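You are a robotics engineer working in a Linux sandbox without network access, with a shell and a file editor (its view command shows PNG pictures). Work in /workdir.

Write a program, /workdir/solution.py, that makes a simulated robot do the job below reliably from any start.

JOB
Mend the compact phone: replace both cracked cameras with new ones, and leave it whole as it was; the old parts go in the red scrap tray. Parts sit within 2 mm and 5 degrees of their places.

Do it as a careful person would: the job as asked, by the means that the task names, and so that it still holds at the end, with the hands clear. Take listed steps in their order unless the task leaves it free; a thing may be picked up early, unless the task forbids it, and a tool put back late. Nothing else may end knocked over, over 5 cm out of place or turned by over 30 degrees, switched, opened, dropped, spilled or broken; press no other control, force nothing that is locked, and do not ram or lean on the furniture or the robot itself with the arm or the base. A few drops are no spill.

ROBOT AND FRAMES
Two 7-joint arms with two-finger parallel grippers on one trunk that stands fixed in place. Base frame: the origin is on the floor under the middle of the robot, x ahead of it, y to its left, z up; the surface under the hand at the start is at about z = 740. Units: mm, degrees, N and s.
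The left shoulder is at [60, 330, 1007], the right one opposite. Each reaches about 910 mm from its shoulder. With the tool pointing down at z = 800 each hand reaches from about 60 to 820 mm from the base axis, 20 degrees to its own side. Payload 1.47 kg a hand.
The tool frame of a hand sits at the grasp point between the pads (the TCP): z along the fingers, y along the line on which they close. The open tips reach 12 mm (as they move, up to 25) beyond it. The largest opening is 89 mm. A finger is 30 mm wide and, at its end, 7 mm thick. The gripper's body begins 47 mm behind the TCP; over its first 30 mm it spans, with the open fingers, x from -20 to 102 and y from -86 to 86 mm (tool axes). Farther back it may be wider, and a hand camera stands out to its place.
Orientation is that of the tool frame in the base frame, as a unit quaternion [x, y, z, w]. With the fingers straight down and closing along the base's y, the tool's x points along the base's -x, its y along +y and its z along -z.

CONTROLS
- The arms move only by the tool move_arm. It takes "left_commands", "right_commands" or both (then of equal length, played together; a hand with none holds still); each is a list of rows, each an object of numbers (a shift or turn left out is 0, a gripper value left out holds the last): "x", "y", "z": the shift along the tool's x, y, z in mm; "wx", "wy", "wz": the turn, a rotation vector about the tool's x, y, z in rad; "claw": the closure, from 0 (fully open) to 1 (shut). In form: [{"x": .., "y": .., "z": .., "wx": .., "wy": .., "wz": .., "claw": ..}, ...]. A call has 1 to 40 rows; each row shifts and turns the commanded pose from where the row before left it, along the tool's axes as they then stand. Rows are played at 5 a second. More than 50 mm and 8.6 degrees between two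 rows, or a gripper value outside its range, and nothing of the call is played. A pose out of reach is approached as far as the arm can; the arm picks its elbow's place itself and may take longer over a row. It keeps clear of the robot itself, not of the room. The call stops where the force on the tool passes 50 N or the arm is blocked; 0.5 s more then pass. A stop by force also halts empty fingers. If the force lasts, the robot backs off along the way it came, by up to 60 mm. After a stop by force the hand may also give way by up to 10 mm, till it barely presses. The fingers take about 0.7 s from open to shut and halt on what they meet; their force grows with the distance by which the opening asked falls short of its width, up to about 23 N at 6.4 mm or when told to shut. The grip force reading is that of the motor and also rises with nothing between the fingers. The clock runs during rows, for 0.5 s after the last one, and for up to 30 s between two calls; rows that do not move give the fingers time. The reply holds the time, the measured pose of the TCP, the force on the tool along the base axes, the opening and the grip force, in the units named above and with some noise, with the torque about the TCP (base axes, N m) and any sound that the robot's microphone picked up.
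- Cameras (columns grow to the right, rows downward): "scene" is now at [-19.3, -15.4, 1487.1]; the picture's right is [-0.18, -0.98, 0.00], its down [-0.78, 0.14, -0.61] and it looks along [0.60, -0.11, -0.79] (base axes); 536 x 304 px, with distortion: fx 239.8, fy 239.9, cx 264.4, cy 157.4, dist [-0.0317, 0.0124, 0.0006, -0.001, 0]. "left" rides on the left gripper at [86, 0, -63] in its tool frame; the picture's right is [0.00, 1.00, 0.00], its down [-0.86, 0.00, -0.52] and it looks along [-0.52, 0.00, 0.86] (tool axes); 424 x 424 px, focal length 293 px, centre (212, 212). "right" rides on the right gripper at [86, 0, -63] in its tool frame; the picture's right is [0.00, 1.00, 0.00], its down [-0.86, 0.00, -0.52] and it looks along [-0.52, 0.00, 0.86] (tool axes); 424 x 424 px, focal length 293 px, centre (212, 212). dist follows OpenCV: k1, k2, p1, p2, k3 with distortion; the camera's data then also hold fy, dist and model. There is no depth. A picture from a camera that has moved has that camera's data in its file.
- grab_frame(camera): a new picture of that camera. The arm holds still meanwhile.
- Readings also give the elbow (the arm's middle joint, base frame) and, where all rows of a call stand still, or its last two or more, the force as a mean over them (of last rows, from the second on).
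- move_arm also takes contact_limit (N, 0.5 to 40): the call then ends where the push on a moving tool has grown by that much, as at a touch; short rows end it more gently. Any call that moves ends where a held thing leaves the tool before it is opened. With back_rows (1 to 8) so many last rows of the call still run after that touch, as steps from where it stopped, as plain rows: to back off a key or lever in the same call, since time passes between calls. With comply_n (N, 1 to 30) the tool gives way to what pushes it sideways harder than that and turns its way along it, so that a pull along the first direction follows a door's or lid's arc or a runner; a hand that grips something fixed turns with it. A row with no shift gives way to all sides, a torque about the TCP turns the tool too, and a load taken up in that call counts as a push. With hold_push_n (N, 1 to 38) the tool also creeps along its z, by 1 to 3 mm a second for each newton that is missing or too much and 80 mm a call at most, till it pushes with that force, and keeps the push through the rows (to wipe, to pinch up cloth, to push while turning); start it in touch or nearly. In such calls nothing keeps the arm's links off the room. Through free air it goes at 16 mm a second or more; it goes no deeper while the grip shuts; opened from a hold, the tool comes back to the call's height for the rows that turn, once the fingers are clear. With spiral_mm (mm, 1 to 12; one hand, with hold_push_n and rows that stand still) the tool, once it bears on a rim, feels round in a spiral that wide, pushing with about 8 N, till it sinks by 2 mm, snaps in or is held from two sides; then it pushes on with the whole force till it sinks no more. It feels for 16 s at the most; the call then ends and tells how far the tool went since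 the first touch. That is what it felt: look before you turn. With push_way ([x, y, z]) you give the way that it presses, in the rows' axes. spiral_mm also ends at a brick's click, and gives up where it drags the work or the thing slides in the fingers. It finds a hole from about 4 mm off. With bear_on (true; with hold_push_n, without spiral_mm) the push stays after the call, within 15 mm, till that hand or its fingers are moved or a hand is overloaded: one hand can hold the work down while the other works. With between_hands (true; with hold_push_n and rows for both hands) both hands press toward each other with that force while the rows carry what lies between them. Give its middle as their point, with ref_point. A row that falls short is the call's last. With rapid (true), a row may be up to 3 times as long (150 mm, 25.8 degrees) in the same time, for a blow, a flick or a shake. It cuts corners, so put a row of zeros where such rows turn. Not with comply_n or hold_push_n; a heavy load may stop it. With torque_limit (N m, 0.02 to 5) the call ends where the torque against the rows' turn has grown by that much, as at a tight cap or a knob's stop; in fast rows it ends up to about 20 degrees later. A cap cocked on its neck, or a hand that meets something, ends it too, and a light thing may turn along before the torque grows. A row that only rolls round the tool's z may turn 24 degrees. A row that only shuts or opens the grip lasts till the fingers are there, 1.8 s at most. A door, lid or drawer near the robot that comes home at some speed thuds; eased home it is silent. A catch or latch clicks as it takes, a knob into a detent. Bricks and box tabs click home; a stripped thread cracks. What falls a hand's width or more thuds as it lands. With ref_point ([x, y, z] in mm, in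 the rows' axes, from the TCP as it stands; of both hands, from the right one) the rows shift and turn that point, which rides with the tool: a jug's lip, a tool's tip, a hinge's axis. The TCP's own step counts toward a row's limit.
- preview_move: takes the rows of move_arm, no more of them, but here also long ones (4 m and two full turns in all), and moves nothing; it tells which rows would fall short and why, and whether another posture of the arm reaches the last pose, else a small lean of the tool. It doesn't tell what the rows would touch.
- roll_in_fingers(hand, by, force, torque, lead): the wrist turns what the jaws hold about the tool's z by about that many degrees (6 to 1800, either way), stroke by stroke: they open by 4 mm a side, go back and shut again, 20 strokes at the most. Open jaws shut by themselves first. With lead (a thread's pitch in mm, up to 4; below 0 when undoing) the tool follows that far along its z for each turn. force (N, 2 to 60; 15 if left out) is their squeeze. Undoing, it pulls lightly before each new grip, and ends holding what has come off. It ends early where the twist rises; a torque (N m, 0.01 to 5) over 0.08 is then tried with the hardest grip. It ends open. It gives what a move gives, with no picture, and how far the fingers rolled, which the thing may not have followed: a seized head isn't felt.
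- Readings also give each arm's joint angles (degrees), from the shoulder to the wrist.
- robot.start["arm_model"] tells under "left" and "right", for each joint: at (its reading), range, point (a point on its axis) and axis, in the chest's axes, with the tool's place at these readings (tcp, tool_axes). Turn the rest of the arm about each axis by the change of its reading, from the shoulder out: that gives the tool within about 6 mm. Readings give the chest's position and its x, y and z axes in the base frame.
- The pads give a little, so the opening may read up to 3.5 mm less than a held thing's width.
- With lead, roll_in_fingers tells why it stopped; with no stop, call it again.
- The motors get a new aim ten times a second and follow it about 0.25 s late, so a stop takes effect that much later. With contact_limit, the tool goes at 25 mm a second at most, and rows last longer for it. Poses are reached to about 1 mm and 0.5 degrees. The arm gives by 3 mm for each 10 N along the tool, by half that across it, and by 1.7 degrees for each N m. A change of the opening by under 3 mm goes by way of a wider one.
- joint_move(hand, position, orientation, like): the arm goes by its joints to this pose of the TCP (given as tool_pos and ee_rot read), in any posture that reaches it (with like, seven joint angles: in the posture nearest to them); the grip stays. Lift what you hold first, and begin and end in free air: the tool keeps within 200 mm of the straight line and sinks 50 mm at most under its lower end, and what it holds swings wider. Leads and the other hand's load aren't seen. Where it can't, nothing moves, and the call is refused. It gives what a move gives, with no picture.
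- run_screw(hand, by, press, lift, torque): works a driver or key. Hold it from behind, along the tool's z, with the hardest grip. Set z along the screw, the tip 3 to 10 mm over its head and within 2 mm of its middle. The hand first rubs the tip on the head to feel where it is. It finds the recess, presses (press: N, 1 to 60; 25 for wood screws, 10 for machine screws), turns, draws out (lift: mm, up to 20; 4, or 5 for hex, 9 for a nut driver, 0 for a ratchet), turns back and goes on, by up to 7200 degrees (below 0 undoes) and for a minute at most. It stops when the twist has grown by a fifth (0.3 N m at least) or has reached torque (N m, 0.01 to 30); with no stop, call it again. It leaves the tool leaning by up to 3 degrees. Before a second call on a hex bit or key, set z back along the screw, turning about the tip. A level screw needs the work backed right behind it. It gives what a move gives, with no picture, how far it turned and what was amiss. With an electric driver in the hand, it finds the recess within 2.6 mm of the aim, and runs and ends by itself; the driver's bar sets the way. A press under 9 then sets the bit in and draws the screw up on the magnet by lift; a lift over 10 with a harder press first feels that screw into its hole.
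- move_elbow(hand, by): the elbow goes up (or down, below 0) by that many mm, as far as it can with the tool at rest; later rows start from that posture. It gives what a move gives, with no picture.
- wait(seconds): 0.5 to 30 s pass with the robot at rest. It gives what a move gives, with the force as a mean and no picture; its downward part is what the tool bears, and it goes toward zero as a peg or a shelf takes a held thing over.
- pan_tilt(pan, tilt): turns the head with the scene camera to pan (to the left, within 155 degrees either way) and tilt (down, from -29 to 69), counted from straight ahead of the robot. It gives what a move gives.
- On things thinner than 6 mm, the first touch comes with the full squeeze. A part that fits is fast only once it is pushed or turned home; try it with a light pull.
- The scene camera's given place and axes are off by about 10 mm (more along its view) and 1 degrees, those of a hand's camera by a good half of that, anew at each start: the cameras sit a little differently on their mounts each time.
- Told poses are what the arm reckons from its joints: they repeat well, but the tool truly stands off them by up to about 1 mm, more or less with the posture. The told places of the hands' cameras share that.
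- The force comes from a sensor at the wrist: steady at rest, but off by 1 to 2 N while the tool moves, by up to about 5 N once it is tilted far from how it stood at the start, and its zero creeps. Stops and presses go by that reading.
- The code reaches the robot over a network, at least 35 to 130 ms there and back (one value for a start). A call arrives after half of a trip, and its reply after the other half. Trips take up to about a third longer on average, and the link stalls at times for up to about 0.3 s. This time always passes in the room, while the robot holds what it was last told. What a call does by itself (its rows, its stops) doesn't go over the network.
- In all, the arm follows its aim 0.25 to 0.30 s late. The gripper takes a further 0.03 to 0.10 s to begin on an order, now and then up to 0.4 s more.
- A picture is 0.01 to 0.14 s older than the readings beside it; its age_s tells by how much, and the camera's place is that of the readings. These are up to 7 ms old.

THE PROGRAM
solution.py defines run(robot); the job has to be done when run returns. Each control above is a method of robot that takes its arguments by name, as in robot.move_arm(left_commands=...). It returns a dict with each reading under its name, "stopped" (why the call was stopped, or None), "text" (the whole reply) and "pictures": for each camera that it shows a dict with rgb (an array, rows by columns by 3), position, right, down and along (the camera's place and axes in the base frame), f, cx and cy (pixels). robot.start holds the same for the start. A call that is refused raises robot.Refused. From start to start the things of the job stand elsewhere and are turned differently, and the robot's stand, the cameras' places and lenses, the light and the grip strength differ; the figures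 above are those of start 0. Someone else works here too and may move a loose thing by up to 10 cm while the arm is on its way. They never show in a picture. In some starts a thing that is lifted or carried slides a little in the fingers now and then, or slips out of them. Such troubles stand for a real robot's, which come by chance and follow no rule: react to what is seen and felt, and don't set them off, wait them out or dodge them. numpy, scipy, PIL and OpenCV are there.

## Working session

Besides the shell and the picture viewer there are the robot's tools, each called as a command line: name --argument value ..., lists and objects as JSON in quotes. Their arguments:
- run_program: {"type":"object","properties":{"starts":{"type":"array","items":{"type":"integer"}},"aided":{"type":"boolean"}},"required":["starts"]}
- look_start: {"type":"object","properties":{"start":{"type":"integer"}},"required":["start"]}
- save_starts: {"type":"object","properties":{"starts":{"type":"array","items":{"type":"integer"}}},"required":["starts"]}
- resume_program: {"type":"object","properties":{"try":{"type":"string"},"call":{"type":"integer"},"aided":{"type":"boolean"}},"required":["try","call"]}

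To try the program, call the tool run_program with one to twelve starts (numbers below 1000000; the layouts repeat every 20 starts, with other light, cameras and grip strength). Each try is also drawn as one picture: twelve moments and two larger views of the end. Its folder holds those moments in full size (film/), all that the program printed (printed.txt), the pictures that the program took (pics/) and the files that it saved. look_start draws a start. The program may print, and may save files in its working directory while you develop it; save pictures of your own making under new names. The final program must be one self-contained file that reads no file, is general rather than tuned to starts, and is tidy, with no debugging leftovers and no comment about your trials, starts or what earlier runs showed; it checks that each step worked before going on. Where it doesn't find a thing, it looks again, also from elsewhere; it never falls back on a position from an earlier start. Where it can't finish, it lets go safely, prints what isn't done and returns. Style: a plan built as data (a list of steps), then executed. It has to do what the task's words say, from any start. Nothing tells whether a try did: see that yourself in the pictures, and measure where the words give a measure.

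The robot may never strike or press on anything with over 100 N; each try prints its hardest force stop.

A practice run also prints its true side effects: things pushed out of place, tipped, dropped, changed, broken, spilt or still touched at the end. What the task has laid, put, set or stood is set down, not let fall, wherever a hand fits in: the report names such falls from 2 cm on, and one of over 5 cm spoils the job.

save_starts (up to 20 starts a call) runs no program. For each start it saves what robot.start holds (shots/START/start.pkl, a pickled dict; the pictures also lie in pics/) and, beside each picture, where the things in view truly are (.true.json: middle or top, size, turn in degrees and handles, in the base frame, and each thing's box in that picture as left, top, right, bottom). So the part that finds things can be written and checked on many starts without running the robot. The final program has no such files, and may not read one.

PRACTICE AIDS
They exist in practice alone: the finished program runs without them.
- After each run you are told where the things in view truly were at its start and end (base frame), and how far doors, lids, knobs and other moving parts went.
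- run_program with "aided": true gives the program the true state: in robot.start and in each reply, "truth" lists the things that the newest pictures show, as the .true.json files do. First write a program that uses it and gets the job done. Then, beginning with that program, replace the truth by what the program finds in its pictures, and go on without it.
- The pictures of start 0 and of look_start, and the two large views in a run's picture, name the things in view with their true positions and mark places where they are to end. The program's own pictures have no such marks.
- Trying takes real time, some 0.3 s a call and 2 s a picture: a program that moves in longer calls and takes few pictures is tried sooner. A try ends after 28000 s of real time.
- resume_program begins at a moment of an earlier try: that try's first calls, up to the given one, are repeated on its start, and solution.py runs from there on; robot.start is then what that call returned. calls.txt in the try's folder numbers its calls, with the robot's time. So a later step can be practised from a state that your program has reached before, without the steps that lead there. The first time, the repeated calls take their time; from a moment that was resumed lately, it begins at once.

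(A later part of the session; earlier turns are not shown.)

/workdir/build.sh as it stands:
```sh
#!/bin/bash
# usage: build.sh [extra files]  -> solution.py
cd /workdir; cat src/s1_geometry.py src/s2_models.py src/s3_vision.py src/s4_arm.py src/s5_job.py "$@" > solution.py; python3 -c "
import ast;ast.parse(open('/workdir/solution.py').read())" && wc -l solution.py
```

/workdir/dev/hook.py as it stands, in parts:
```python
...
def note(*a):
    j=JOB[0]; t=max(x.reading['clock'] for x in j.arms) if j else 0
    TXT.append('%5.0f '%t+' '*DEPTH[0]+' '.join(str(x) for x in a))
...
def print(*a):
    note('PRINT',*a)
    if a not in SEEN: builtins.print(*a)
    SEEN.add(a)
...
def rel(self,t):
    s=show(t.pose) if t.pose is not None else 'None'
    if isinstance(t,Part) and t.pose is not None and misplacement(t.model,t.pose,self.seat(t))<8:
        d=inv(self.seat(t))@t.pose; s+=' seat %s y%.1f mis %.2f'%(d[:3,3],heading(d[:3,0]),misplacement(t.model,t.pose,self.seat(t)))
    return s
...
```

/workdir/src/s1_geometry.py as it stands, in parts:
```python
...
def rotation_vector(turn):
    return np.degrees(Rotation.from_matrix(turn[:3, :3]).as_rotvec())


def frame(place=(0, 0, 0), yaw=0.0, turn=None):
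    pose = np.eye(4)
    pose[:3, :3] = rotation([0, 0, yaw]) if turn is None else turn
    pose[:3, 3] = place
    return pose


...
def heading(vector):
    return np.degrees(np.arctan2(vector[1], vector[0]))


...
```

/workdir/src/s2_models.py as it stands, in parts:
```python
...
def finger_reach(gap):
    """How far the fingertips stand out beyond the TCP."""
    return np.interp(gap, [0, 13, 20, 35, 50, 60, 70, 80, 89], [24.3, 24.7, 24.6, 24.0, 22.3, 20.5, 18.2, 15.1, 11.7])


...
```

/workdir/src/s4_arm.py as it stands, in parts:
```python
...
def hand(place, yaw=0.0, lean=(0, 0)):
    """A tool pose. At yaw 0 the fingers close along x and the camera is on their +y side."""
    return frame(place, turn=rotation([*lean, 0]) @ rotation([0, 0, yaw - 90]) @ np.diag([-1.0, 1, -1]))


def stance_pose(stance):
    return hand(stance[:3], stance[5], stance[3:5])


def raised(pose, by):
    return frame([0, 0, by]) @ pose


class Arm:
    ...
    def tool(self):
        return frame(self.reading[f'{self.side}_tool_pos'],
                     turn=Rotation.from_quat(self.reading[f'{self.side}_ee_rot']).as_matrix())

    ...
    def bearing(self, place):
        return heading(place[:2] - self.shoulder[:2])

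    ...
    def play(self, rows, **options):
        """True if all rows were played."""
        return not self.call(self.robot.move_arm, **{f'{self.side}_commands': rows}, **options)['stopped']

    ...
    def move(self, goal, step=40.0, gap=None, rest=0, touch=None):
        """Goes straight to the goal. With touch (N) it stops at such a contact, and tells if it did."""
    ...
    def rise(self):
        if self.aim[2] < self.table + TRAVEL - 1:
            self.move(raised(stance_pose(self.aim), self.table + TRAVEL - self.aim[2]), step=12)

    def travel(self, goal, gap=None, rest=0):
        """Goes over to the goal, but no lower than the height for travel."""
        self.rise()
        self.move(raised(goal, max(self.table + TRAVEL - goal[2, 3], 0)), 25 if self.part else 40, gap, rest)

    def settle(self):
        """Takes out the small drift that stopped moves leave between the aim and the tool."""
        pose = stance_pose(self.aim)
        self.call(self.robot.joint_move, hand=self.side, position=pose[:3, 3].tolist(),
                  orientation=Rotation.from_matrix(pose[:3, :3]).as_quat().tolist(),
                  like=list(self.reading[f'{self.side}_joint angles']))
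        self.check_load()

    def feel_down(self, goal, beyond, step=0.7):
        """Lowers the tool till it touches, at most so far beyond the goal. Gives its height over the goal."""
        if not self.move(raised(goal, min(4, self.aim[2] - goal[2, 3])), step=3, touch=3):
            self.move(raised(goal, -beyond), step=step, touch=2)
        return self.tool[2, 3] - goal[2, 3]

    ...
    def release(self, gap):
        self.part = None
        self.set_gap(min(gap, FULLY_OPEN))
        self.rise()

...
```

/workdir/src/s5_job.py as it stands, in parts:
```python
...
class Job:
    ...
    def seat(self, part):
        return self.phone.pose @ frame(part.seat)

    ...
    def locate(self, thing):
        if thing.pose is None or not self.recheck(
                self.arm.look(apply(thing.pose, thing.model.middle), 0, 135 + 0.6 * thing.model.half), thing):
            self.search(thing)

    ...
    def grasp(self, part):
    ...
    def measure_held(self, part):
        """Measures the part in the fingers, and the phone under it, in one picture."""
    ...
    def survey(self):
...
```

```bash
cd /workdir && ls runs/017_start30; grep -n "" runs/017_start30/calls.txt | sed -n '222,245p' | cut -c1-260; tail -12 runs/017_start23/trace.txt | cut -c1-200;  for s in 27 32 34 44; do tail -9 runs/017_start$s/trace.txt | cut -c1-200; done
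```

```text
calls.txt
film
film.png
log.pkl
pics
printed.txt
solution.py
trace.txt
222:222 300.8 s move_arm
223:223 301.6 s move_arm
224:224 303.9 s move_arm
225:225 305.0 s move_arm
226:226 306.0 s move_arm
227:227 307.4 s move_arm
228:228 307.4 s grab_frame
229:229 308.9 s move_arm
230:230 309.8 s move_arm
231:231 312.0 s move_arm
232:232 316.2 s move_arm
233:233 317.0 s move_arm
234:234 318.4 s move_arm
235:235 318.4 s grab_frame
236:236 319.9 s move_arm
237:237 320.9 s move_arm
238:238 322.7 s move_arm
239:239 327.0 s move_arm
240:240 329.7 s move_arm
241:241 330.7 s move_arm
242:242 332.1 s move_arm
243:243 332.1 s grab_frame
244:244 333.6 s move_arm
245:245 334.6 s move_arm
  281   set_gap -> 60.0 F [0.4, 0.0, -0.3]
  284  insert back cover
  288      * back cover (680.0, 49.0, 778.0) -90.0 0
  288   measure_held -> [0.89] 0.89 held [-0.07, -0.38, -0.21] rot [-0.3  0.4 -0. ] phone T(680.0 49.7 739.4 y-0.1 t0.2)
  292   ~ heard: snap F [0.7, 0.3, -1.0] z 788.7
  292   feel_down -> 0.25 xy [ 0.  -0.2] F [0.7, 0.3, -1.0] gap 60.0
  294   set_gap -> 72.4 F [0.4, -0.2, -0.2]
  296  recheck -> back cover v46 True 0.91 T(680.0 49.3 765.4 y-0.0 t0.0) seat [-0.  -0.5  0. ] y0.1 mis 0.55
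  296  press back cover 0
  302   feel_down -> 0.42 xy [0.2 0.1] F [0.3, -0.1, 0.4] gap 0.0
  308  recheck -> back cover v47 True 0.90 T(680.2 49.6 765.4 y-0.0 t0.0) seat [ 0.2 -0.2 -0. ] y0.1 mis 0.34
  313 PRINT The phone is mended.
  285   feel_down -> 0.83 xy [ 0. -0.] F [0.5, -0.3, 0.7] gap 59.9
  287   set_gap -> 72.4 F [0.2, 0.0, 0.2]
  289     * back cover (680.0, -150.0, 772.0) -90.0 0
  289  recheck -> back cover v49 True 0.94 T(679.4 -150.2 766.7 y0.0 t0.0) seat [-0.3  0.1  0.6] y-0.0 mis 0.31
  289  press back cover 0
  294   feel_down -> 1.12 xy [0.4 0.5] F [0.3, -0.5, 0.3] gap 0.0
  298   ~ heard: snap F [0.0, -0.3, 1.8] z 797.8
  300  recheck -> back cover v50 True 0.94 T(679.6 -150.1 765.6 y-0.0 t0.0) seat [-0.1  0.2 -0.5] y-0.0 mis 0.28
  303 PRINT The phone is mended.
  274   feel_down -> 1.22 xy [-0.1  0.3] F [-0.4, -0.2, 0.5] gap 60.0
  275   set_gap -> 72.0 F [-0.1, -0.1, 0.0]
  277     * back cover (580.0, -100.0, 772.0) -90.0 0
  277  recheck -> back cover v46 True 0.94 T(581.2 -100.0 767.3 y-0.1 t0.0) seat [0.3 0.2 0.7] y-0.0 mis 0.42
  277  press back cover 0
  282   feel_down -> 1.22 xy [-0.1  0.3] F [0.1, -0.2, 1.0] gap 0.0
  286   ~ heard: snap F [-0.2, -0.4, 1.8] z 798.8
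  288  recheck -> back cover v47 True 0.93 T(581.0 -100.0 766.8 y-0.2 t0.0) seat [0.2 0.1 0.1] y-0.1 mis 0.31
  291 PRINT The phone is mended.
  286   feel_down -> 0.74 xy [ 0.3 -0.3] F [0.5, -0.5, 0.6] gap 59.8
  287   set_gap -> 72.1 F [0.3, -0.3, 0.4]
  290     * back cover (580.0, -150.0, 772.0) -90.0 0
  290  recheck -> back cover v46 True 0.93 T(580.1 -150.6 766.9 y0.2 t0.0) seat [ 0.2 -0.1  1. ] y0.1 mis 0.38
  290  press back cover 0
  294   feel_down -> 1.40 xy [-0.  -0.2] F [0.6, -0.3, 0.5] gap 0.0
  298   ~ heard: snap F [0.6, -0.6, 0.8] z 798.0
  300  recheck -> back cover v47 True 0.93 T(580.0 -150.4 765.7 y0.2 t0.0) seat [ 0.1  0.1 -0.2] y0.1 mis 0.20
  303 PRINT The phone is mended.
  272   measure_held -> [0.88] 0.88 held [0.02, -0.14, 0.31] rot [-0.  -0.1 -0.1] phone T(630.1 -50.0 740.1 y-0.0 t0.1)
  276   ~ heard: snap F [0.6, -0.2, -1.4] z 788.8
  276   feel_down -> 0.09 xy [ 0.  -0.2] F [0.6, -0.2, -1.4] gap 60.1
  278   set_gap -> 72.0 F [0.0, 0.4, -0.3]
  280  recheck -> back cover v46 True 0.94 T(630.0 -50.2 766.1 y-0.1 t0.0) seat [-0.  -0.3  0. ] y-0.0 mis 0.31
  280  press back cover 0
  286   feel_down -> 0.17 xy [ 0.2 -0.1] F [0.2, 0.3, 0.5] gap 0.0
  291  recheck -> back cover v47 True 0.92 T(629.9 -50.0 765.9 y-0.1 t0.0) seat [-0.1 -0.1 -0.2] y-0.0 mis 0.19
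  295 PRINT The phone is mended.
```

View /workdir/runs/017_start30/film.png

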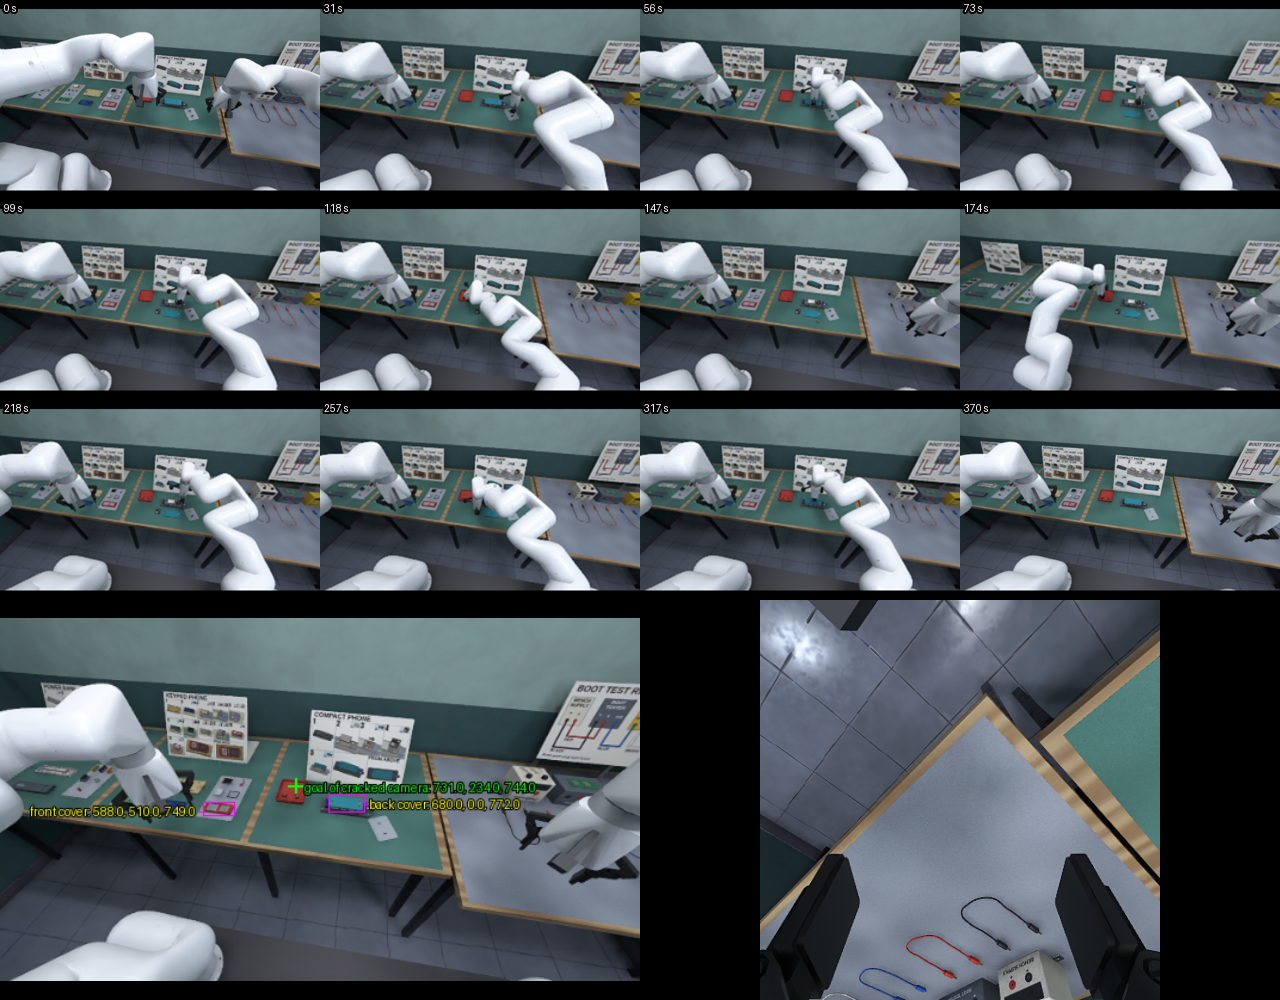

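```bash
cd /workdir && cat > dev/x1.py <<'EOF'

def _run(robot):
    job=Job(robot); job.survey(); job.locate(job.back); job.grasp(job.back); arm=job.arm; part=job.back
    arm.travel(job.seat(part)@inv(arm.held)); arm.settle()
    arm.move(raised(job.seat(part) @ inv(arm.held), 7), step=4, rest=2); job.measure_held(part)
    offs=[(x,0,0) for x in (0,-.3,.3,-.6,.6,-1,1,1.5)]+[(0,y,0) for y in (-.3,.3,-.6,.6,-1,1,1.5)]+[(0,0,a) for a in (-.2,.2,-.4,.4,-.7,.7,1.2)]
    for dx,dy,a in offs:
        goal=job.seat(part)@frame([dx,dy,0],a)@inv(arm.held)
        arm.move(raised(goal,5),step=2); arm.settle(); job.sounds.clear()
        r=robot.wait(seconds=0.5); arm.reading.update(r); off=inv(job.seat(part))@arm.tool@arm.held
        h=arm.feel_down(goal,1.5); s=list(job.sounds); off2=inv(job.seat(part))@arm.tool@arm.held
        note('RESULT',(dx,dy,a),'h %.2f'%h,s,'before',off[:2,3].round(2).tolist(),'%.2f'%heading(off[:3,0]),'after',off2[:2,3].round(2).tolist(),'%.2f'%heading(off2[:3,0]),rotation_vector(off2).round(2).tolist(),arm.reading['right_wrist_torque'])
        arm.move(raised(stance_pose(arm.aim),5),step=1.5)
    arm.move(raised(job.seat(part) @ inv(arm.held), 7), step=4, rest=2); job.measure_held(part)
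EOF
./build.sh dev/hook.py dev/x1.py
```

```text
1142 solution.py
```

run_program --starts '[30,32]' --aided true

```text
start 30: the program ran to its end; ended at 195 s after 162 calls; force stops 0; side effects: mend back is still touched; picture: runs/018_start30/film.png
truly, at the start (base frame, mm): fresh camera middle [574.0, -154.0, 755.0], turned -67.0 degrees; fresh camera middle [620.0, -134.0, 755.0], turned -67.0 degrees; back cover middle [680.0, 0.0, 771.0], turned -90.0 degrees; mend scrap top [730.0, 235.0, 744.0], turned -90.0 degrees; spares board middle [599.0, -148.0, 745.0], turned -67.0 degrees
truly, at the end (base frame, mm): fresh camera middle [574.0, -154.0, 755.0], turned -67.0 degrees; fresh camera middle [620.0, -134.0, 755.0], turned -67.0 degrees; back cover middle [680.0, 0.0, 777.0], turned -90.0 degrees; mend scrap top [730.0, 235.0, 744.0], turned -90.0 degrees; spares board middle [599.0, -148.0, 745.0], turned -67.0 degrees; compact phone leaflet middle [913.0, -20.0, 873.0], turned -91.0 degrees; red scrap tray middle [730.0, 235.0, 750.0], turned -90.0 degrees; front cover middle [588.0, 510.0, 749.0], turned -90.0 degrees
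cpu 13 clock   195  pics 10

start 32: the program ran to its end; ended at 202 s after 162 calls; force stops 0; side effects: mend back is still touched; picture: runs/018_start32/film.png
truly, at the start (base frame, mm): fresh camera middle [486.0, -322.0, 755.0], turned -81.0 degrees; fresh camera middle [536.0, -315.0, 755.0], turned -81.0 degrees; back cover middle [580.0, -100.0, 771.0], turned -90.0 degrees; mend scrap top [630.0, 135.0, 744.0], turned -90.0 degrees; spares board middle [512.0, -323.0, 745.0], turned -81.0 degrees; red scrap tray middle [630.0, 135.0, 750.0], turned -90.0 degrees
truly, at the end (base frame, mm): back cover middle [580.0, -100.0, 777.0], turned -90.0 degrees; mend scrap top [630.0, 135.0, 744.0], turned -90.0 degrees; spares board middle [512.0, -323.0, 745.0], turned -81.0 degrees; red scrap tray middle [630.0, 135.0, 750.0], turned -90.0 degrees; compact phone leaflet middle [870.0, -188.0, 873.0], turned -80.0 degrees; front cover middle [488.0, 410.0, 749.0], turned -90.0 degrees; number keypad middle [570.0, 446.0, 754.0], turned -90.0 degrees; screen window middle [570.0, 378.0, 752.0], turned -90.0 degrees; fascia parts board middle [560.0, 410.0, 745.0], turned -90.0 degrees; back shell middle [475.0, 615.0, 745.0], turned -90.0 degrees; small screen middle [645.0, 438.0, 753.0], turned -90.0 degrees; call keypad middle [645.0, 368.0, 754.0], turned -90.0 degrees
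cpu 13 clock   201  pics 10
```

```bash
cd /workdir && for s in 30 32; do grep -E 'RESULT|measure_held|Trace|Error' runs/018_start$s/trace.txt | cut -c1-200; done
```

```text
   43 measure_held -> [0.89] 0.89 held [-0.01, -0.15, -0.55] rot [-0.   0.   0.1] phone T(680.2 0.5 740.1 y-0.2 t0.0)
   48 RESULT (0, 0, 0) h 1.58 [] before [-0.03, 0.37] -0.04 after [0.17, 0.01] -0.04 [-0.18, 0.02, -0.04] [-0.02, -0.03, 0.01]
   56 RESULT (-0.3, 0, 0) h 1.28 [] before [-0.22, -0.13] -0.04 after [0.17, -0.12] -0.04 [-0.01, 0.02, -0.04] [0.03, 0.01, 0.0]
   62 RESULT (0.3, 0, 0) h 1.48 [] before [-0.32, -0.13] -0.04 after [0.48, -0.32] -0.04 [-0.01, 0.02, -0.04] [-0.04, -0.01, 0.01]
   69 RESULT (-0.6, 0, 0) h 1.28 [] before [-0.72, -0.13] -0.04 after [-0.14, 0.01] 0.13 [-0.18, 0.02, 0.13] [-0.04, -0.04, 0.0]
   76 RESULT (0.6, 0, 0) h 1.28 [] before [0.27, 0.18] -0.04 after [0.07, -0.02] -0.04 [-0.01, 0.02, -0.04] [0.03, -0.04, 0.0]
   83 RESULT (-1, 0, 0) h 1.48 [] before [-0.73, -0.03] -0.04 after [-0.62, -0.23] -0.04 [-0.01, 0.02, -0.04] [0.05, -0.03, 0.0]
   90 RESULT (1, 0, 0) h 1.38 [] before [1.07, 0.18] -0.04 after [0.67, 0.08] -0.04 [-0.01, 0.02, -0.04] [0.01, 0.01, 0.01]
   96 RESULT (1.5, 0, 0) h 2.18 [] before [1.77, 0.18] -0.04 after [1.14, -0.26] -0.04 [-0.1, 0.1, -0.04] [0.01, 0.04, -0.01]
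  103 RESULT (0, -0.3, 0) h 1.18 [] before [0.47, -0.02] -0.04 after [0.08, -0.32] -0.04 [-0.01, 0.02, -0.04] [0.03, -0.02, 0.0]
  110 RESULT (0, 0.3, 0) h 1.28 [] before [-0.43, 0.57] -0.04 after [-0.24, 0.11] 0.13 [-0.18, 0.02, 0.13] [-0.04, -0.02, 0.01]
  117 RESULT (0, -0.6, 0) h 1.28 [] before [-0.22, -0.83] -0.04 after [-0.04, -0.66] 0.13 [0.15, 0.02, 0.13] [0.05, -0.02, 0.02]
  124 RESULT (0, 0.6, 0) h 1.28 [] before [-0.03, 0.27] -0.04 after [-0.03, 0.11] -0.04 [-0.18, 0.02, -0.04] [-0.06, -0.01, 0.0]
  131 RESULT (0, -1, 0) h 1.28 [] before [-0.02, -0.63] -0.04 after [0.03, -0.69] 0.13 [0.07, 0.1, 0.13] [0.05, 0.02, 0.01]
  137 RESULT (0, 1, 0) h 3.58 [] before [-0.43, 1.27] -0.04 after [-0.44, 1.47] 0.13 [-0.01, 0.02, 0.13] [-0.02, 0.01, -0.01]
  144 RESULT (0, 1.5, 0) h 2.88 [] before [-0.03, 1.17] -0.04 after [-0.23, 0.71] -0.04 [-0.18, 0.02, -0.04] [-0.01, -0.02, 0.0]
  151 RESULT (0, 0, -0.2) h 1.38 [] before [0.07, 0.38] -0.04 after [0.36, -0.12] 0.13 [-0.01, 0.02, 0.13] [-0.09, 0.03, -0.01]
  158 RESULT (0, 0, 0.2) h 1.18 [] before [0.08, -0.22] -0.04 after [0.26, -0.02] 0.13 [-0.01, 0.02, 0.13] [0.0, -0.01, 0.01]
  165 RESULT (0, 0, -0.4) h 1.18 [] before [-0.18, -0.03] -0.52 after [0.3, -0.12] -0.36 [-0.01, 0.02, -0.36] [0.05, 0.03, 0.02]
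  172 RESULT (0, 0, 0.4) h 1.18 [] before [-0.02, -0.09] 0.29 after [-0.05, 0.07] 0.29 [-0.01, 0.02, 0.29] [-0.01, -0.03, 0.0]
  178 RESULT (0, 0, -0.7) h 1.48 [] before [-0.04, -0.06] -0.68 after [0.23, 0.08] -0.68 [-0.01, 0.02, -0.68] [-0.02, 0.0, 0.0]
  185 RESULT (0, 0, 0.7) h 1.28 [] before [-0.21, 0.27] 0.61 after [-0.08, 0.47] 0.61 [-0.01, 0.02, 0.61] [0.01, -0.05, 0.01]
  192 RESULT (0, 0, 1.2) h 1.28 [] before [-0.29, 0.04] 1.10 after [-0.12, 0.27] 1.10 [-0.01, 0.02, 1.1] [-0.02, 0.01, 0.02]
  195 measure_held -> [0.89] 0.89 held [0.01, -0.15, -0.56] rot [-0. -0. -0.] phone T(680.2 0.5 740.1 y-0.2 t0.0)
   49 measure_held -> [0.91] 0.91 held [0.0, -0.44, -0.42] rot [-0.1  0.1  0. ] phone T(580.8 -99.9 740.5 y-0.2 t0.2)
   55 RESULT (0, 0, 0) h 1.20 [] before [0.03, -0.3] -0.10 after [0.19, -0.15] -0.10 [0.16, 0.14, -0.1] [0.05, 0.0, 0.0]
   62 RESULT (-0.3, 0, 0) h 1.40 [] before [-0.07, -0.3] -0.10 after [-0.07, -0.28] -0.10 [0.08, 0.05, -0.1] [0.05, 0.03, 0.0]
   68 RESULT (0.3, 0, 0) h 1.50 [] before [0.83, 0.31] -0.10 after [0.19, 0.15] -0.10 [0.16, 0.14, -0.1] [-0.05, -0.02, 0.0]
   75 RESULT (-0.6, 0, 0) h 1.60 [] before [-0.47, 0.2] -0.10 after [-0.51, -0.05] -0.10 [0.16, 0.14, -0.1] [-0.03, 0.0, 0.0]
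   82 RESULT (0.6, 0, 0) h 1.50 [] before [0.23, -0.29] -0.10 after [0.39, 0.05] -0.10 [0.16, 0.14, -0.1] [-0.02, -0.04, 0.02]
   89 RESULT (-1, 0, 0) h 1.60 [] before [-1.07, 0.0] -0.10 after [-0.61, 0.25] -0.10 [0.16, 0.14, -0.1] [0.12, -0.03, 0.01]
   96 RESULT (1, 0, 0) h 1.40 [] before [0.63, -0.39] -0.10 after [0.63, -0.18] -0.10 [0.08, 0.05, -0.1] [0.02, -0.01, 0.01]
  102 RESULT (1.5, 0, 0) h 2.80 [] before [1.53, -0.39] -0.10 after [1.05, -0.29] 0.06 [0.08, 0.22, 0.06] [0.01, 0.07, 0.01]
  109 RESULT (0, -0.3, 0) h 1.19 [] before [-0.27, 0.1] -0.10 after [0.03, 0.02] -0.10 [0.08, 0.05, -0.1] [-0.01, -0.04, 0.01]
  116 RESULT (0, 0.3, 0) h 1.40 [] before [-0.07, -0.19] -0.10 after [-0.07, 0.42] -0.10 [0.08, 0.05, -0.1] [-0.09, 0.01, 0.01]
  123 RESULT (0, -0.6, 0) h 0.19 ['snap'] before [-0.47, -0.7] -0.10 after [-0.01, -0.15] -0.10 [0.16, 0.14, -0.1] [-0.04, -0.01, 0.0]
  130 RESULT (0, 0.6, 0) h 1.50 [] before [0.23, 0.2] -0.10 after [0.13, 0.22] -0.10 [0.08, 0.05, -0.1] [-0.14, -0.01, 0.01]
  137 RESULT (0, -1, 0) h -0.01 ['snap'] before [-0.17, -0.7] -0.10 after [-0.11, -0.05] -0.10 [0.16, 0.14, -0.1] [-0.04, -0.05, 0.01]
  144 RESULT (0, 1, 0) h 1.50 [] before [0.52, 0.81] -0.10 after [0.23, 0.52] -0.10 [0.08, 0.05, -0.1] [0.0, -0.03, 0.01]
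  150 RESULT (0, 1.5, 0) h 2.70 [] before [0.32, 1.61] -0.10 after [0.32, 2.01] -0.10 [0.08, 0.05, -0.1] [-0.1, 0.06, 0.01]
  158 RESULT (0, 0, -0.2) h 0.10 ['snap'] before [-0.47, -0.3] -0.10 after [-0.1, -0.35] -0.10 [0.16, 0.14, -0.1] [-0.03, 0.02, 0.01]
  165 RESULT (0, 0, 0.2) h 1.40 [] before [-0.17, 0.3] -0.10 after [0.09, 0.05] -0.10 [0.16, 0.14, -0.1] [-0.08, 0.03, 0.0]
  172 RESULT (0, 0, -0.4) h 1.50 [] before [-0.23, 0.11] -0.59 after [-0.23, 0.18] -0.59 [0.24, 0.06, -0.59] [-0.02, -0.01, 0.0]
  179 RESULT (0, 0, 0.4) h 1.60 [] before [-0.41, 0.0] 0.39 after [-0.11, 0.28] 0.39 [0.24, 0.05, 0.39] [-0.04, -0.11, -0.01]
  186 RESULT (0, 0, -0.7) h 1.70 [] before [-0.43, 0.2] -0.59 after [-0.23, 0.28] -0.59 [0.24, 0.06, -0.59] [0.0, 0.03, -0.01]
  192 RESULT (0, 0, 0.7) h 2.20 [] before [0.39, -0.19] 0.39 after [0.29, -0.29] 0.39 [0.08, 0.05, 0.39] [-0.04, 0.04, 0.0]
  199 RESULT (0, 0, 1.2) h 2.30 [] before [0.55, -0.49] 0.87 after [0.05, -0.49] 0.87 [0.08, 0.05, 0.87] [-0.02, 0.0, 0.01]
  201 measure_held -> [0.91] 0.91 held [0.02, -0.47, -0.45] rot [-0.1  0.1 -0.1] phone T(580.8 -99.9 740.5 y-0.2 t0.2)
```

```bash
cd /workdir && grep -h -A3 'press antenna' runs/01[67]_*/trace.txt | grep -E 'feel_down|recheck' | cut -c1-150; cat > solution.py <<'EOF'
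import re
def run(robot):
    def go(dz,n=1):
        r=robot.move_arm(right_commands=[{'z':dz/n}]*n+[{}]*2)
        print('%.1f'%r['right_tool_pos'][2],r['right_wrist_force'],r['right_wrist_torque'],re.findall(r'heard.*',r['text']),r['stopped'])
        return r
    z=robot.start['right_tool_pos'][2]; print(robot.start['right_tool_pos'])
    go(z-800,3)
    for i in range(14):
        r=go(0.7)
        if r['right_wrist_force'][2]>26: break
    for j in range(i+3): go(-0.7)
EOF
```

```text
  302   feel_down -> 0.81 xy [ 0.1 -0.6] F [-0.3, 0.0, 1.1] gap 0.0
  305  recheck -> antenna cover v48 True 0.97 T(629.5 -140.8 767.1 y0.1 t0.0) seat [0.1 0.6 0.6] y0.1 mis 0.61
  242   feel_down -> 0.80 xy [-0.3  0.4] F [0.0, 0.0, 0.1] gap 0.0
  246  recheck -> antenna cover v42 True 0.94 T(630.0 -191.0 767.7 y0.1 t0.0) seat [0.1 0.6 0.5] y0.0 mis 0.61
  251   feel_down -> 0.59 xy [ 0.2 -0.2] F [0.2, -0.1, 0.6] gap 0.0
  255  recheck -> antenna cover v42 True 0.93 T(680.0 -90.5 767.7 y-0.1 t0.0) seat [-0.1  0.7  0.4] y0.0 mis 0.68
  262   feel_down -> 0.69 xy [0.2 0.3] F [0.1, -0.3, 0.8] gap 0.0
  266  recheck -> antenna cover v42 True 0.97 T(679.5 -90.8 767.6 y-0.2 t0.0) seat [-0.2  0.4  0.6] y-0.1 mis 0.55
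  255   feel_down -> 0.50 xy [0.  0.3] F [0.0, 0.0, 0.6] gap 0.0
  259  recheck -> antenna cover v46 True 0.90 T(680.8 -91.6 768.2 y-0.2 t0.0) seat [0.3 0.1 0.2] y-0.2 mis 0.39
  266   feel_down -> 0.99 xy [0.1 0.2] F [0.4, -0.2, 0.7] gap 0.0
  270  recheck -> antenna cover v42 True 0.92 T(679.9 8.8 767.1 y-0.2 t0.0) seat [-0.   0.1  0.5] y-0.1 mis 0.14
  258   feel_down -> 0.39 xy [0.1 0. ] F [0.2, -0.6, 1.0] gap 0.0
  262  recheck -> antenna cover v45 True 0.91 T(680.0 -191.0 767.3 y0.3 t0.0) seat [0.3 0.3 0.1] y0.2 mis 0.52
  279   feel_down -> 0.70 xy [0.2 0.3] F [-0.4, -0.1, 0.2] gap 0.0
  282  recheck -> antenna cover v43 True 0.98 T(680.3 -40.3 767.8 y-0.3 t0.0) seat [0.1 0.6 0.4] y-0.2 mis 0.70
  248   feel_down -> 0.67 xy [0.2 0.3] F [0.1, 0.6, 0.6] gap 0.0
  252  recheck -> antenna cover v42 True 0.90 T(580.7 -140.4 768.2 y-0.2 t0.0) seat [-0.   0.7  0.4] y-0.1 mis 0.78
  258   feel_down -> 1.57 xy [-0.1  0.3] F [0.7, -0.5, 0.2] gap 0.0
  263  recheck -> antenna cover v42 True 0.85 T(579.9 -190.8 767.7 y0.1 t0.0) seat [-0.   0.7  0.7] y0.0 mis 0.71
  250   feel_down -> 0.83 xy [-0.2  0.1] F [0.0, 0.1, 0.5] gap 0.0
  254  recheck -> antenna cover v42 True 0.91 T(630.1 -90.6 767.5 y-0.3 t0.0) seat [0.  0.3 0.3] y-0.3 mis 0.43
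```

resume_program --try "017_start30" --call 230

```text
start 30: the program ran to its end; ended at 348 s after 31 calls; force stops 0; side effects: none; picture: runs/019_start30/film.png
truly, at the start (base frame, mm): fresh camera middle [574.0, -154.0, 755.0], turned -67.0 degrees; fresh camera middle [620.0, -134.0, 755.0], turned -67.0 degrees; back cover middle [680.0, 0.0, 771.0], turned -90.0 degrees; mend scrap top [730.0, 235.0, 744.0], turned -90.0 degrees; spares board middle [599.0, -148.0, 745.0], turned -67.0 degrees
truly, at the end (base frame, mm): fresh camera middle [667.0, -47.0, 771.0], turned -91.0 degrees; fresh camera middle [693.0, -47.0, 771.0], turned -90.0 degrees; back cover middle [680.0, 0.0, 771.0], turned -90.0 degrees; mend scrap top [731.0, 234.0, 744.0], turned -89.0 degrees; spares board middle [599.0, -148.0, 745.0], turned -67.0 degrees; compact phone leaflet middle [913.0, -20.0, 873.0], turned -91.0 degrees; red scrap tray middle [731.0, 234.0, 750.0], turned -89.0 degrees; front cover middle [588.0, 510.0, 749.0], turned -90.0 degrees
[680.5, -7.5, 802.0]
800.1 [-0.4, -0.1, -0.1] [0.01, -0.05, 0.01] [] None
799.5 [0.3, 0.2, 1.6] [-0.01, -0.05, 0.01] [] None
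799.4 [-0.3, 0.0, 2.2] [0.0, -0.04, 0.01] [] None
798.5 [-0.4, 0.1, 2.5] [-0.01, -0.03, 0.01] ['heard: snap'] None
798.5 [-1.2, -0.5, 3.8] [0.0, -0.01, 0.02] [] None
798.5 [-1.1, -0.6, 3.9] [0.01, -0.01, 0.02] [] None
798.5 [-2.0, -1.0, 5.3] [0.0, 0.01, 0.03] [] None
798.4 [-2.5, -1.2, 6.7] [-0.04, 0.07, 0.02] [] None
798.4 [-2.7, -1.2, 6.5] [-0.03, 0.03, 0.02] [] None
798.4 [-3.7, -1.7, 7.8] [-0.04, 0.02, 0.03] [] None
798.4 [-4.2, -2.3, 9.3] [-0.02, 0.09, 0.03] [] None
798.4 [-4.3, -2.1, 9.3] [-0.04, 0.05, 0.03] [] None
798.3 [-5.2, -2.6, 10.7] [-0.04, 0.07, 0.03] [] None
798.3 [-3.7, -2.5, 11.2] [0.01, 0.07, 0.03] [] None
798.3 [-4.8, -2.9, 12.5] [-0.01, 0.03, 0.03] [] None
798.3 [-4.0, -2.5, 11.3] [0.0, 0.02, 0.03] [] None
798.3 [-3.0, -1.8, 9.9] [-0.04, 0.03, 0.03] [] None
798.3 [-2.9, -1.8, 9.8] [-0.03, 0.01, 0.03] [] None
798.4 [-2.3, -1.7, 8.5] [0.01, -0.01, 0.03] [] None
798.4 [-1.4, -1.3, 7.2] [0.02, -0.01, 0.03] [] None
798.4 [-1.4, -1.3, 7.1] [0.02, -0.01, 0.03] [] None
798.4 [-0.6, -0.6, 5.6] [-0.01, -0.04, 0.02] [] None
798.5 [0.1, -0.5, 4.4] [0.05, -0.05, 0.01] [] None
798.5 [0.1, -0.4, 4.5] [0.02, -0.04, 0.01] [] None
798.5 [0.8, -0.3, 2.9] [0.07, -0.08, 0.01] [] None
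798.3 [1.3, 0.2, 2.2] [0.02, -0.08, 0.0] [] None
798.4 [0.1, -0.1, 0.6] [0.03, 0.0, 0.0] [] None
798.4 [-0.6, -0.2, -0.1] [0.02, -0.03, 0.01] [] None
799.5 [-0.2, -0.3, -0.4] [0.03, -0.02, 0.02] [] None
799.5 [-0.4, -0.4, -0.4] [0.05, -0.06, 0.02] [] None
800.8 [-0.3, -0.4, -0.2] [0.05, -0.05, 0.01] [] None
```

```bash
cd /workdir && cat > solution.py <<'EOF'
import re
def run(robot):
    def go(dz,n=1,rest=2,**k):
        r=robot.move_arm(right_commands=[{'z':dz/n}]*n+[{}]*rest,**k)
        print('%.1f'%r['clock'],r['right_tool_pos'],r['right_wrist_force'],re.findall(r'heard.*',r['text']),r['stopped'])
        return r
    print(robot.start['text'])
    r=go(19.4,28,0,contact_limit=16); print(r['text'])
    for j in range(3): go(0)
    for j in range(6): go(-0.7)
EOF
```

```text
(no output)
```

resume_program --try "017_start30" --call 231

```text
start 30: the program ran to its end; ended at 327 s after 10 calls; force stops 0; side effects: none; picture: runs/020_start30/film.png
truly, at the start (base frame, mm): fresh camera middle [574.0, -154.0, 755.0], turned -67.0 degrees; fresh camera middle [620.0, -134.0, 755.0], turned -67.0 degrees; back cover middle [680.0, 0.0, 771.0], turned -90.0 degrees; mend scrap top [730.0, 235.0, 744.0], turned -90.0 degrees; spares board middle [599.0, -148.0, 745.0], turned -67.0 degrees
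truly, at the end (base frame, mm): back cover middle [680.0, 0.0, 772.0], turned -90.0 degrees; mend scrap top [731.0, 234.0, 744.0], turned -89.0 degrees; spares board middle [599.0, -148.0, 745.0], turned -67.0 degrees; compact phone leaflet middle [913.0, -20.0, 873.0], turned -91.0 degrees; red scrap tray middle [731.0, 234.0, 750.0], turned -89.0 degrees; front cover middle [588.0, 510.0, 749.0], turned -90.0 degrees
ger_gap: 88.8
left_finger_force: 0.0
left_joint angles: [1.2, -39.6, -15.4, 135.9, -9.7, 82.6, -144.5]
left_elbow: [-88.2, 346.9, 1264.9]
right_tool_pos: [680.8, -7.4, 799.7]
right_ee_rot: [0.707, 0.707, -0.001, 0.0]
right_wrist_force: [-0.6, -0.1, 0.7]
right_wrist_torque: [0.02, -0.06, 0.01]
right_finger_gap: 0.0
right_finger_force: 21.9
right_joint angles: [38.6, 61.4, -22.8, 53.5, 21.4, 68.6, -71.0]
right_elbow: [292.0, -171.0, 1105.1]
right joints allow a turn about the tool's z of: [250.0, -110.0]
chest position: [0.1, -0.2, 1006.9]
chest axes: [[1.0, 0.0, 0.0], [0.0, 1.0, 0.0], [0.0, 0.0, 1.0]]
head pan, tilt: [9.7, 48.6]
stopped in row 8 (right hand): the force on the tool changed by as much as was asked; the commanded pose now lies on the row's line, as far along as the tool got
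316.2 [680.8, -7.4, 799.2] [-0.7, -0.6, 1.0] ['heard: snap'] stopped in row 19 (right hand): the force on the tool changed by as much as was asked; the commanded pose now lies on the row's line, as far along as the tool got
clock: 316.2
left_tool_pos: [330.5, 430.3, 1051.2]
left_ee_rot: [-0.384, 0.924, -0.001, 0.001]
left_wrist_force: [0.3, 0.5, -0.2]
left_wrist_torque: [-0.07, 0.04, -0.01]
left_finger_gap: 88.8
left_finger_force: 0.1
left_joint angles: [1.2, -39.6, -15.4, 135.9, -9.7, 82.6, -144.5]
left_elbow: [-88.2, 346.9, 1264.9]
right_tool_pos: [680.8, -7.4, 799.2]
right_ee_rot: [0.707, 0.707, -0.001, 0.0]
right_wrist_force: [-0.7, -0.6, 1.0]
right_wrist_torque: [0.01, -0.05, 0.01]
right_finger_gap: 0.0
right_finger_force: 21.9
right_joint angles: [38.4, 61.4, -22.5, 53.5, 21.1, 68.6, -70.9]
right_elbow: [292.0, -171.0, 1105.1]
right joints allow a turn about the tool's z of: [250.0, -110.0]
chest position: [0.1, -0.2, 1006.9]
chest axes: [[1.0, 0.0, 0.0], [0.0, 1.0, 0.0], [0.0, 0.0, 1.0]]
head pan, tilt: [9.7, 48.6]
heard: snap
stopped in row 19 (right hand): the force on the tool changed by as much as was asked; the commanded pose now lies on the row's line, as far along as the tool got
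317.4 [680.9, -7.4, 799.2] [-1.0, -0.8, 1.0] [] None
318.6 [680.9, -7.3, 799.2] [-1.0, -0.5, 1.0] [] None
319.8 [680.9, -7.3, 799.2] [-0.8, -0.4, 0.9] [] None
320.9 [680.9, -7.3, 799.3] [-0.8, -0.4, 0.7] [] None
322.1 [680.1, -7.8, 799.8] [-0.3, 0.0, 0.0] ['heard: pop'] None
323.3 [680.1, -7.6, 800.8] [-0.3, -0.1, 0.0] [] None
324.4 [680.2, -7.6, 800.8] [-0.3, 0.1, -0.2] [] None
325.6 [680.3, -7.7, 801.8] [-0.4, -0.2, -0.3] [] None
326.8 [680.2, -7.7, 803.0] [-0.5, 0.1, -0.3] [] None
```

```bash
cd /workdir && cat > solution.py <<'EOF'
import re
def run(robot):
    def go(dz,n=1,rest=2,**k):
        r=robot.move_arm(right_commands=[{'z':dz/n}]*n+[{}]*rest,**k)
        print('%.1f'%r['clock'],r['right_tool_pos'],r['right_wrist_force'],re.findall(r'heard.*',r['text']),(r['stopped'] or '')[:20])
        return r
    for j in range(6): go(2.8,4,0)
    for j in range(7): go(-2.8,2,0)
    go(7,10,0,contact_limit=2)
    go(19.4,28,0,contact_limit=16)
    for j in range(3): go(-1)
EOF
```

```text
(no output)
```

resume_program --try "017_start30" --call 231

```text
start 30: the program ran to its end; ended at 337 s after 18 calls; force stops 0; side effects: none; picture: runs/021_start30/film.png
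truly, at the start (base frame, mm): fresh camera middle [574.0, -154.0, 755.0], turned -67.0 degrees; fresh camera middle [620.0, -134.0, 755.0], turned -67.0 degrees; back cover middle [680.0, 0.0, 771.0], turned -90.0 degrees; mend scrap top [730.0, 235.0, 744.0], turned -90.0 degrees; spares board middle [599.0, -148.0, 745.0], turned -67.0 degrees
truly, at the end (base frame, mm): back cover middle [680.0, 0.0, 772.0], turned -90.0 degrees; mend scrap top [731.0, 234.0, 744.0], turned -89.0 degrees; spares board middle [599.0, -148.0, 745.0], turned -67.0 degrees; compact phone leaflet middle [913.0, -20.0, 873.0], turned -91.0 degrees; red scrap tray middle [731.0, 234.0, 750.0], turned -89.0 degrees; front cover middle [588.0, 510.0, 749.0], turned -90.0 degrees
313.3 [681.0, -7.3, 799.2] [-2.4, -1.0, 5.0] ['heard: snap'] 
314.7 [680.9, -7.3, 799.1] [-2.2, -1.3, 6.7] [] 
316.1 [680.9, -7.3, 799.0] [-4.6, -2.6, 10.8] [] 
317.6 [681.0, -7.3, 798.9] [-6.2, -3.3, 13.5] [] 
318.9 [681.0, -7.3, 798.8] [-8.7, -4.7, 17.7] [] 
320.3 [681.2, -7.2, 798.8] [-11.1, -5.7, 21.5] [] 
321.3 [681.3, -7.2, 798.8] [-8.7, -4.7, 17.5] [] 
322.3 [681.3, -7.2, 798.9] [-6.0, -3.6, 13.4] [] 
323.2 [681.4, -7.2, 798.9] [-4.4, -2.7, 10.7] [] 
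324.2 [681.4, -7.2, 799.0] [-1.9, -1.4, 6.7] [] 
325.2 [681.4, -7.2, 799.1] [0.3, -0.6, 2.6] [] 
326.2 [680.4, -7.5, 799.1] [0.1, 0.0, 0.5] [] 
327.2 [679.6, -7.5, 802.2] [-0.5, -0.1, -0.4] ['heard: pop'] 
329.2 [680.0, -7.2, 799.5] [-0.5, -0.1, 0.6] [] stopped in row 8 (ri
333.7 [680.8, -7.3, 798.9] [-0.5, -0.6, 1.1] ['heard: snap'] stopped in row 19 (r
334.9 [680.7, -7.5, 799.7] [-0.2, -0.5, 0.7] ['heard: pop'] 
336.1 [680.3, -7.5, 800.5] [-0.3, -0.6, -0.1] [] 
337.3 [680.5, -7.7, 801.7] [-0.4, -0.3, -0.4] []
```

```bash
cd /workdir && cat > solution.py <<'EOF'
import re
def run(robot):
    def rows(R,**k):
        r=robot.move_arm(right_commands=R,**k)
        print('%.1f'%r['clock'],R[0],r['right_tool_pos'],r['right_wrist_force'],re.findall(r'heard.*',r['text']),(r['stopped'] or '')[:20])
        return r
    def go(dz,n=1,rest=2,**k): return rows([{'z':dz/n}]*n+[{}]*rest,**k)
    go(2.8,4,0)
    for a,d in (('x',1),('x',1),('x',-1),('x',-1),('x',-1),('x',-1),('x',1),('x',1),('y',1),('y',1),('y',-1),('y',-1),('y',-1),('y',-1),('y',1),('y',1)): rows([{a:d}])
    for j in range(6): go(-1)
EOF
```

```text
(no output)
```

resume_program --try "017_start30" --call 231

```text
start 30: the program ran to its end; ended at 333 s after 23 calls; force stops 0; side effects: none; picture: runs/022_start30/film.png
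truly, at the start (base frame, mm): fresh camera middle [574.0, -154.0, 755.0], turned -67.0 degrees; fresh camera middle [620.0, -134.0, 755.0], turned -67.0 degrees; back cover middle [680.0, 0.0, 771.0], turned -90.0 degrees; mend scrap top [730.0, 235.0, 744.0], turned -90.0 degrees; spares board middle [599.0, -148.0, 745.0], turned -67.0 degrees
truly, at the end (base frame, mm): back cover middle [681.0, 0.0, 771.0], turned -90.0 degrees; mend scrap top [731.0, 234.0, 744.0], turned -89.0 degrees; spares board middle [599.0, -148.0, 745.0], turned -67.0 degrees; compact phone leaflet middle [913.0, -20.0, 873.0], turned -91.0 degrees; red scrap tray middle [731.0, 234.0, 750.0], turned -89.0 degrees; front cover middle [588.0, 510.0, 749.0], turned -90.0 degrees
313.3 {'z': 0.7} [681.0, -7.3, 799.2] [-2.4, -1.0, 5.0] ['heard: snap'] 
314.1 {'x': 1} [681.1, -7.1, 799.2] [-1.5, -1.5, 3.2] [] 
314.9 {'x': 1} [681.4, -6.4, 799.1] [-0.3, -1.5, 2.6] [] 
315.7 {'x': -1} [681.4, -6.4, 799.0] [0.7, -0.1, 2.6] [] 
316.4 {'x': -1} [681.3, -6.4, 799.0] [0.7, 1.0, 2.6] [] 
317.2 {'x': -1} [681.1, -6.8, 799.1] [0.4, 1.6, 2.4] [] 
318.0 {'x': -1} [680.9, -7.7, 799.0] [-0.1, 1.6, 2.7] [] 
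318.8 {'x': 1} [680.8, -7.9, 799.0] [0.6, 0.9, 2.5] [] 
319.6 {'x': 1} [680.9, -7.8, 798.9] [-1.3, -0.9, 3.4] [] 
320.3 {'y': 1} [680.9, -7.8, 798.9] [-1.5, -0.6, 3.4] [] 
321.3 {'y': 1} [682.0, -7.3, 799.1] [-2.0, -0.9, 3.1] [] 
322.1 {'y': -1} [682.0, -7.2, 799.0] [1.1, -0.1, 2.5] [] 
322.9 {'y': -1} [681.4, -7.4, 798.9] [1.6, 0.2, 2.4] [] 
323.6 {'y': -1} [680.8, -7.3, 799.2] [1.6, 0.3, 2.7] [] 
324.4 {'y': -1} [679.8, -7.7, 799.2] [1.7, 0.1, 2.9] [] 
325.2 {'y': 1} [679.8, -7.7, 799.2] [1.5, 0.0, 2.7] [] 
326.0 {'y': 1} [679.9, -7.7, 799.1] [-1.5, -0.9, 3.8] [] 
327.3 {'z': -1.0} [679.9, -7.7, 799.2] [-0.7, -0.9, 2.8] [] 
328.4 {'z': -1.0} [679.9, -7.7, 799.3] [0.2, -0.3, 0.7] [] 
329.6 {'z': -1.0} [680.9, -7.8, 799.5] [-0.2, 0.1, 0.1] [] 
330.8 {'z': -1.0} [680.6, -7.7, 800.6] [-0.1, -0.1, -0.5] [] 
332.0 {'z': -1.0} [680.7, -7.5, 801.7] [-0.5, -0.1, -0.2] [] 
333.1 {'z': -1.0} [680.5, -7.5, 802.4] [-0.2, -0.2, -0.1] []
```

```bash
cd /workdir && cat > dev/x2.py <<'EOF'

def creep(job,arm,way,limit):
    n=len(job.sounds)
    for i in range(16):
        arm.move(frame(np.array(way)*0.6)@stance_pose(arm.aim))
        F=arm.reading['right_wrist_force']
        if len(job.sounds)>n or F[2]>limit: break
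    return 'F %s i %d'%(F,i)
def _run(robot):
    job=Job(robot); job.survey(); job.locate(job.back); arm=job.arm; part=job.back
    for k in range(12):
        S=k%4
        job.grasp(part); arm.move(raised(job.seat(part) @ inv(arm.held), 7), step=4, rest=2); arm.settle()
        job.measure_held(part); goal=job.seat(part)@inv(arm.held); arm.move(raised(goal,7)); job.sounds.clear()
        if S==0:
            arm.move(raised(goal,2.5),step=2); info=creep(job,arm,[0,0,-1],8); h=arm.tool[2,3]-goal[2,3]
        else: h=arm.feel_down(goal,1.5)
        s1=list(job.sounds); arm.release(72)
        g = job.seat(part) @ hand(np.add(part.button, [0, 0, finger_reach(0)]))
        arm.travel(g, gap=0, rest=2)
        if S and not s1:
            b=np.radians(arm.bearing(g[:3,3]))
            arm.move(raised(g,4),step=3)
            if S==1: arm.move(raised(g,2.5)); info=creep(job,arm,[0,0,-1],8)
            if S==2: arm.move(raised(g,2.5)); arm.play([{}]*10,hold_push_n=5,comply_n=1); info='F %s'%arm.reading['right_wrist_force']; arm.aim[2]=arm.tool[2,3]
            if S==3: arm.move(raised(g,-6),step=.7,touch=4); info='F %s'%arm.reading['right_wrist_force']
            info+=' xy %s z %.1f'%((arm.tool-g)[:2,3],(arm.tool-g)[2,3])
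            arm.move(raised(g,5),step=2,rest=2)
        elif S: info='early'
        s2=list(job.sounds)
        h2=arm.feel_down(g,2); arm.rise(); job.locate(part)
        note('RESULT S%d'%S,'h %.2f'%h,s1,s2,job.sounds,'h2 %.2f'%h2,info,rel(job,part)[-36:])
EOF
./build.sh dev/hook.py dev/x2.py
```

```text
1160 solution.py
```

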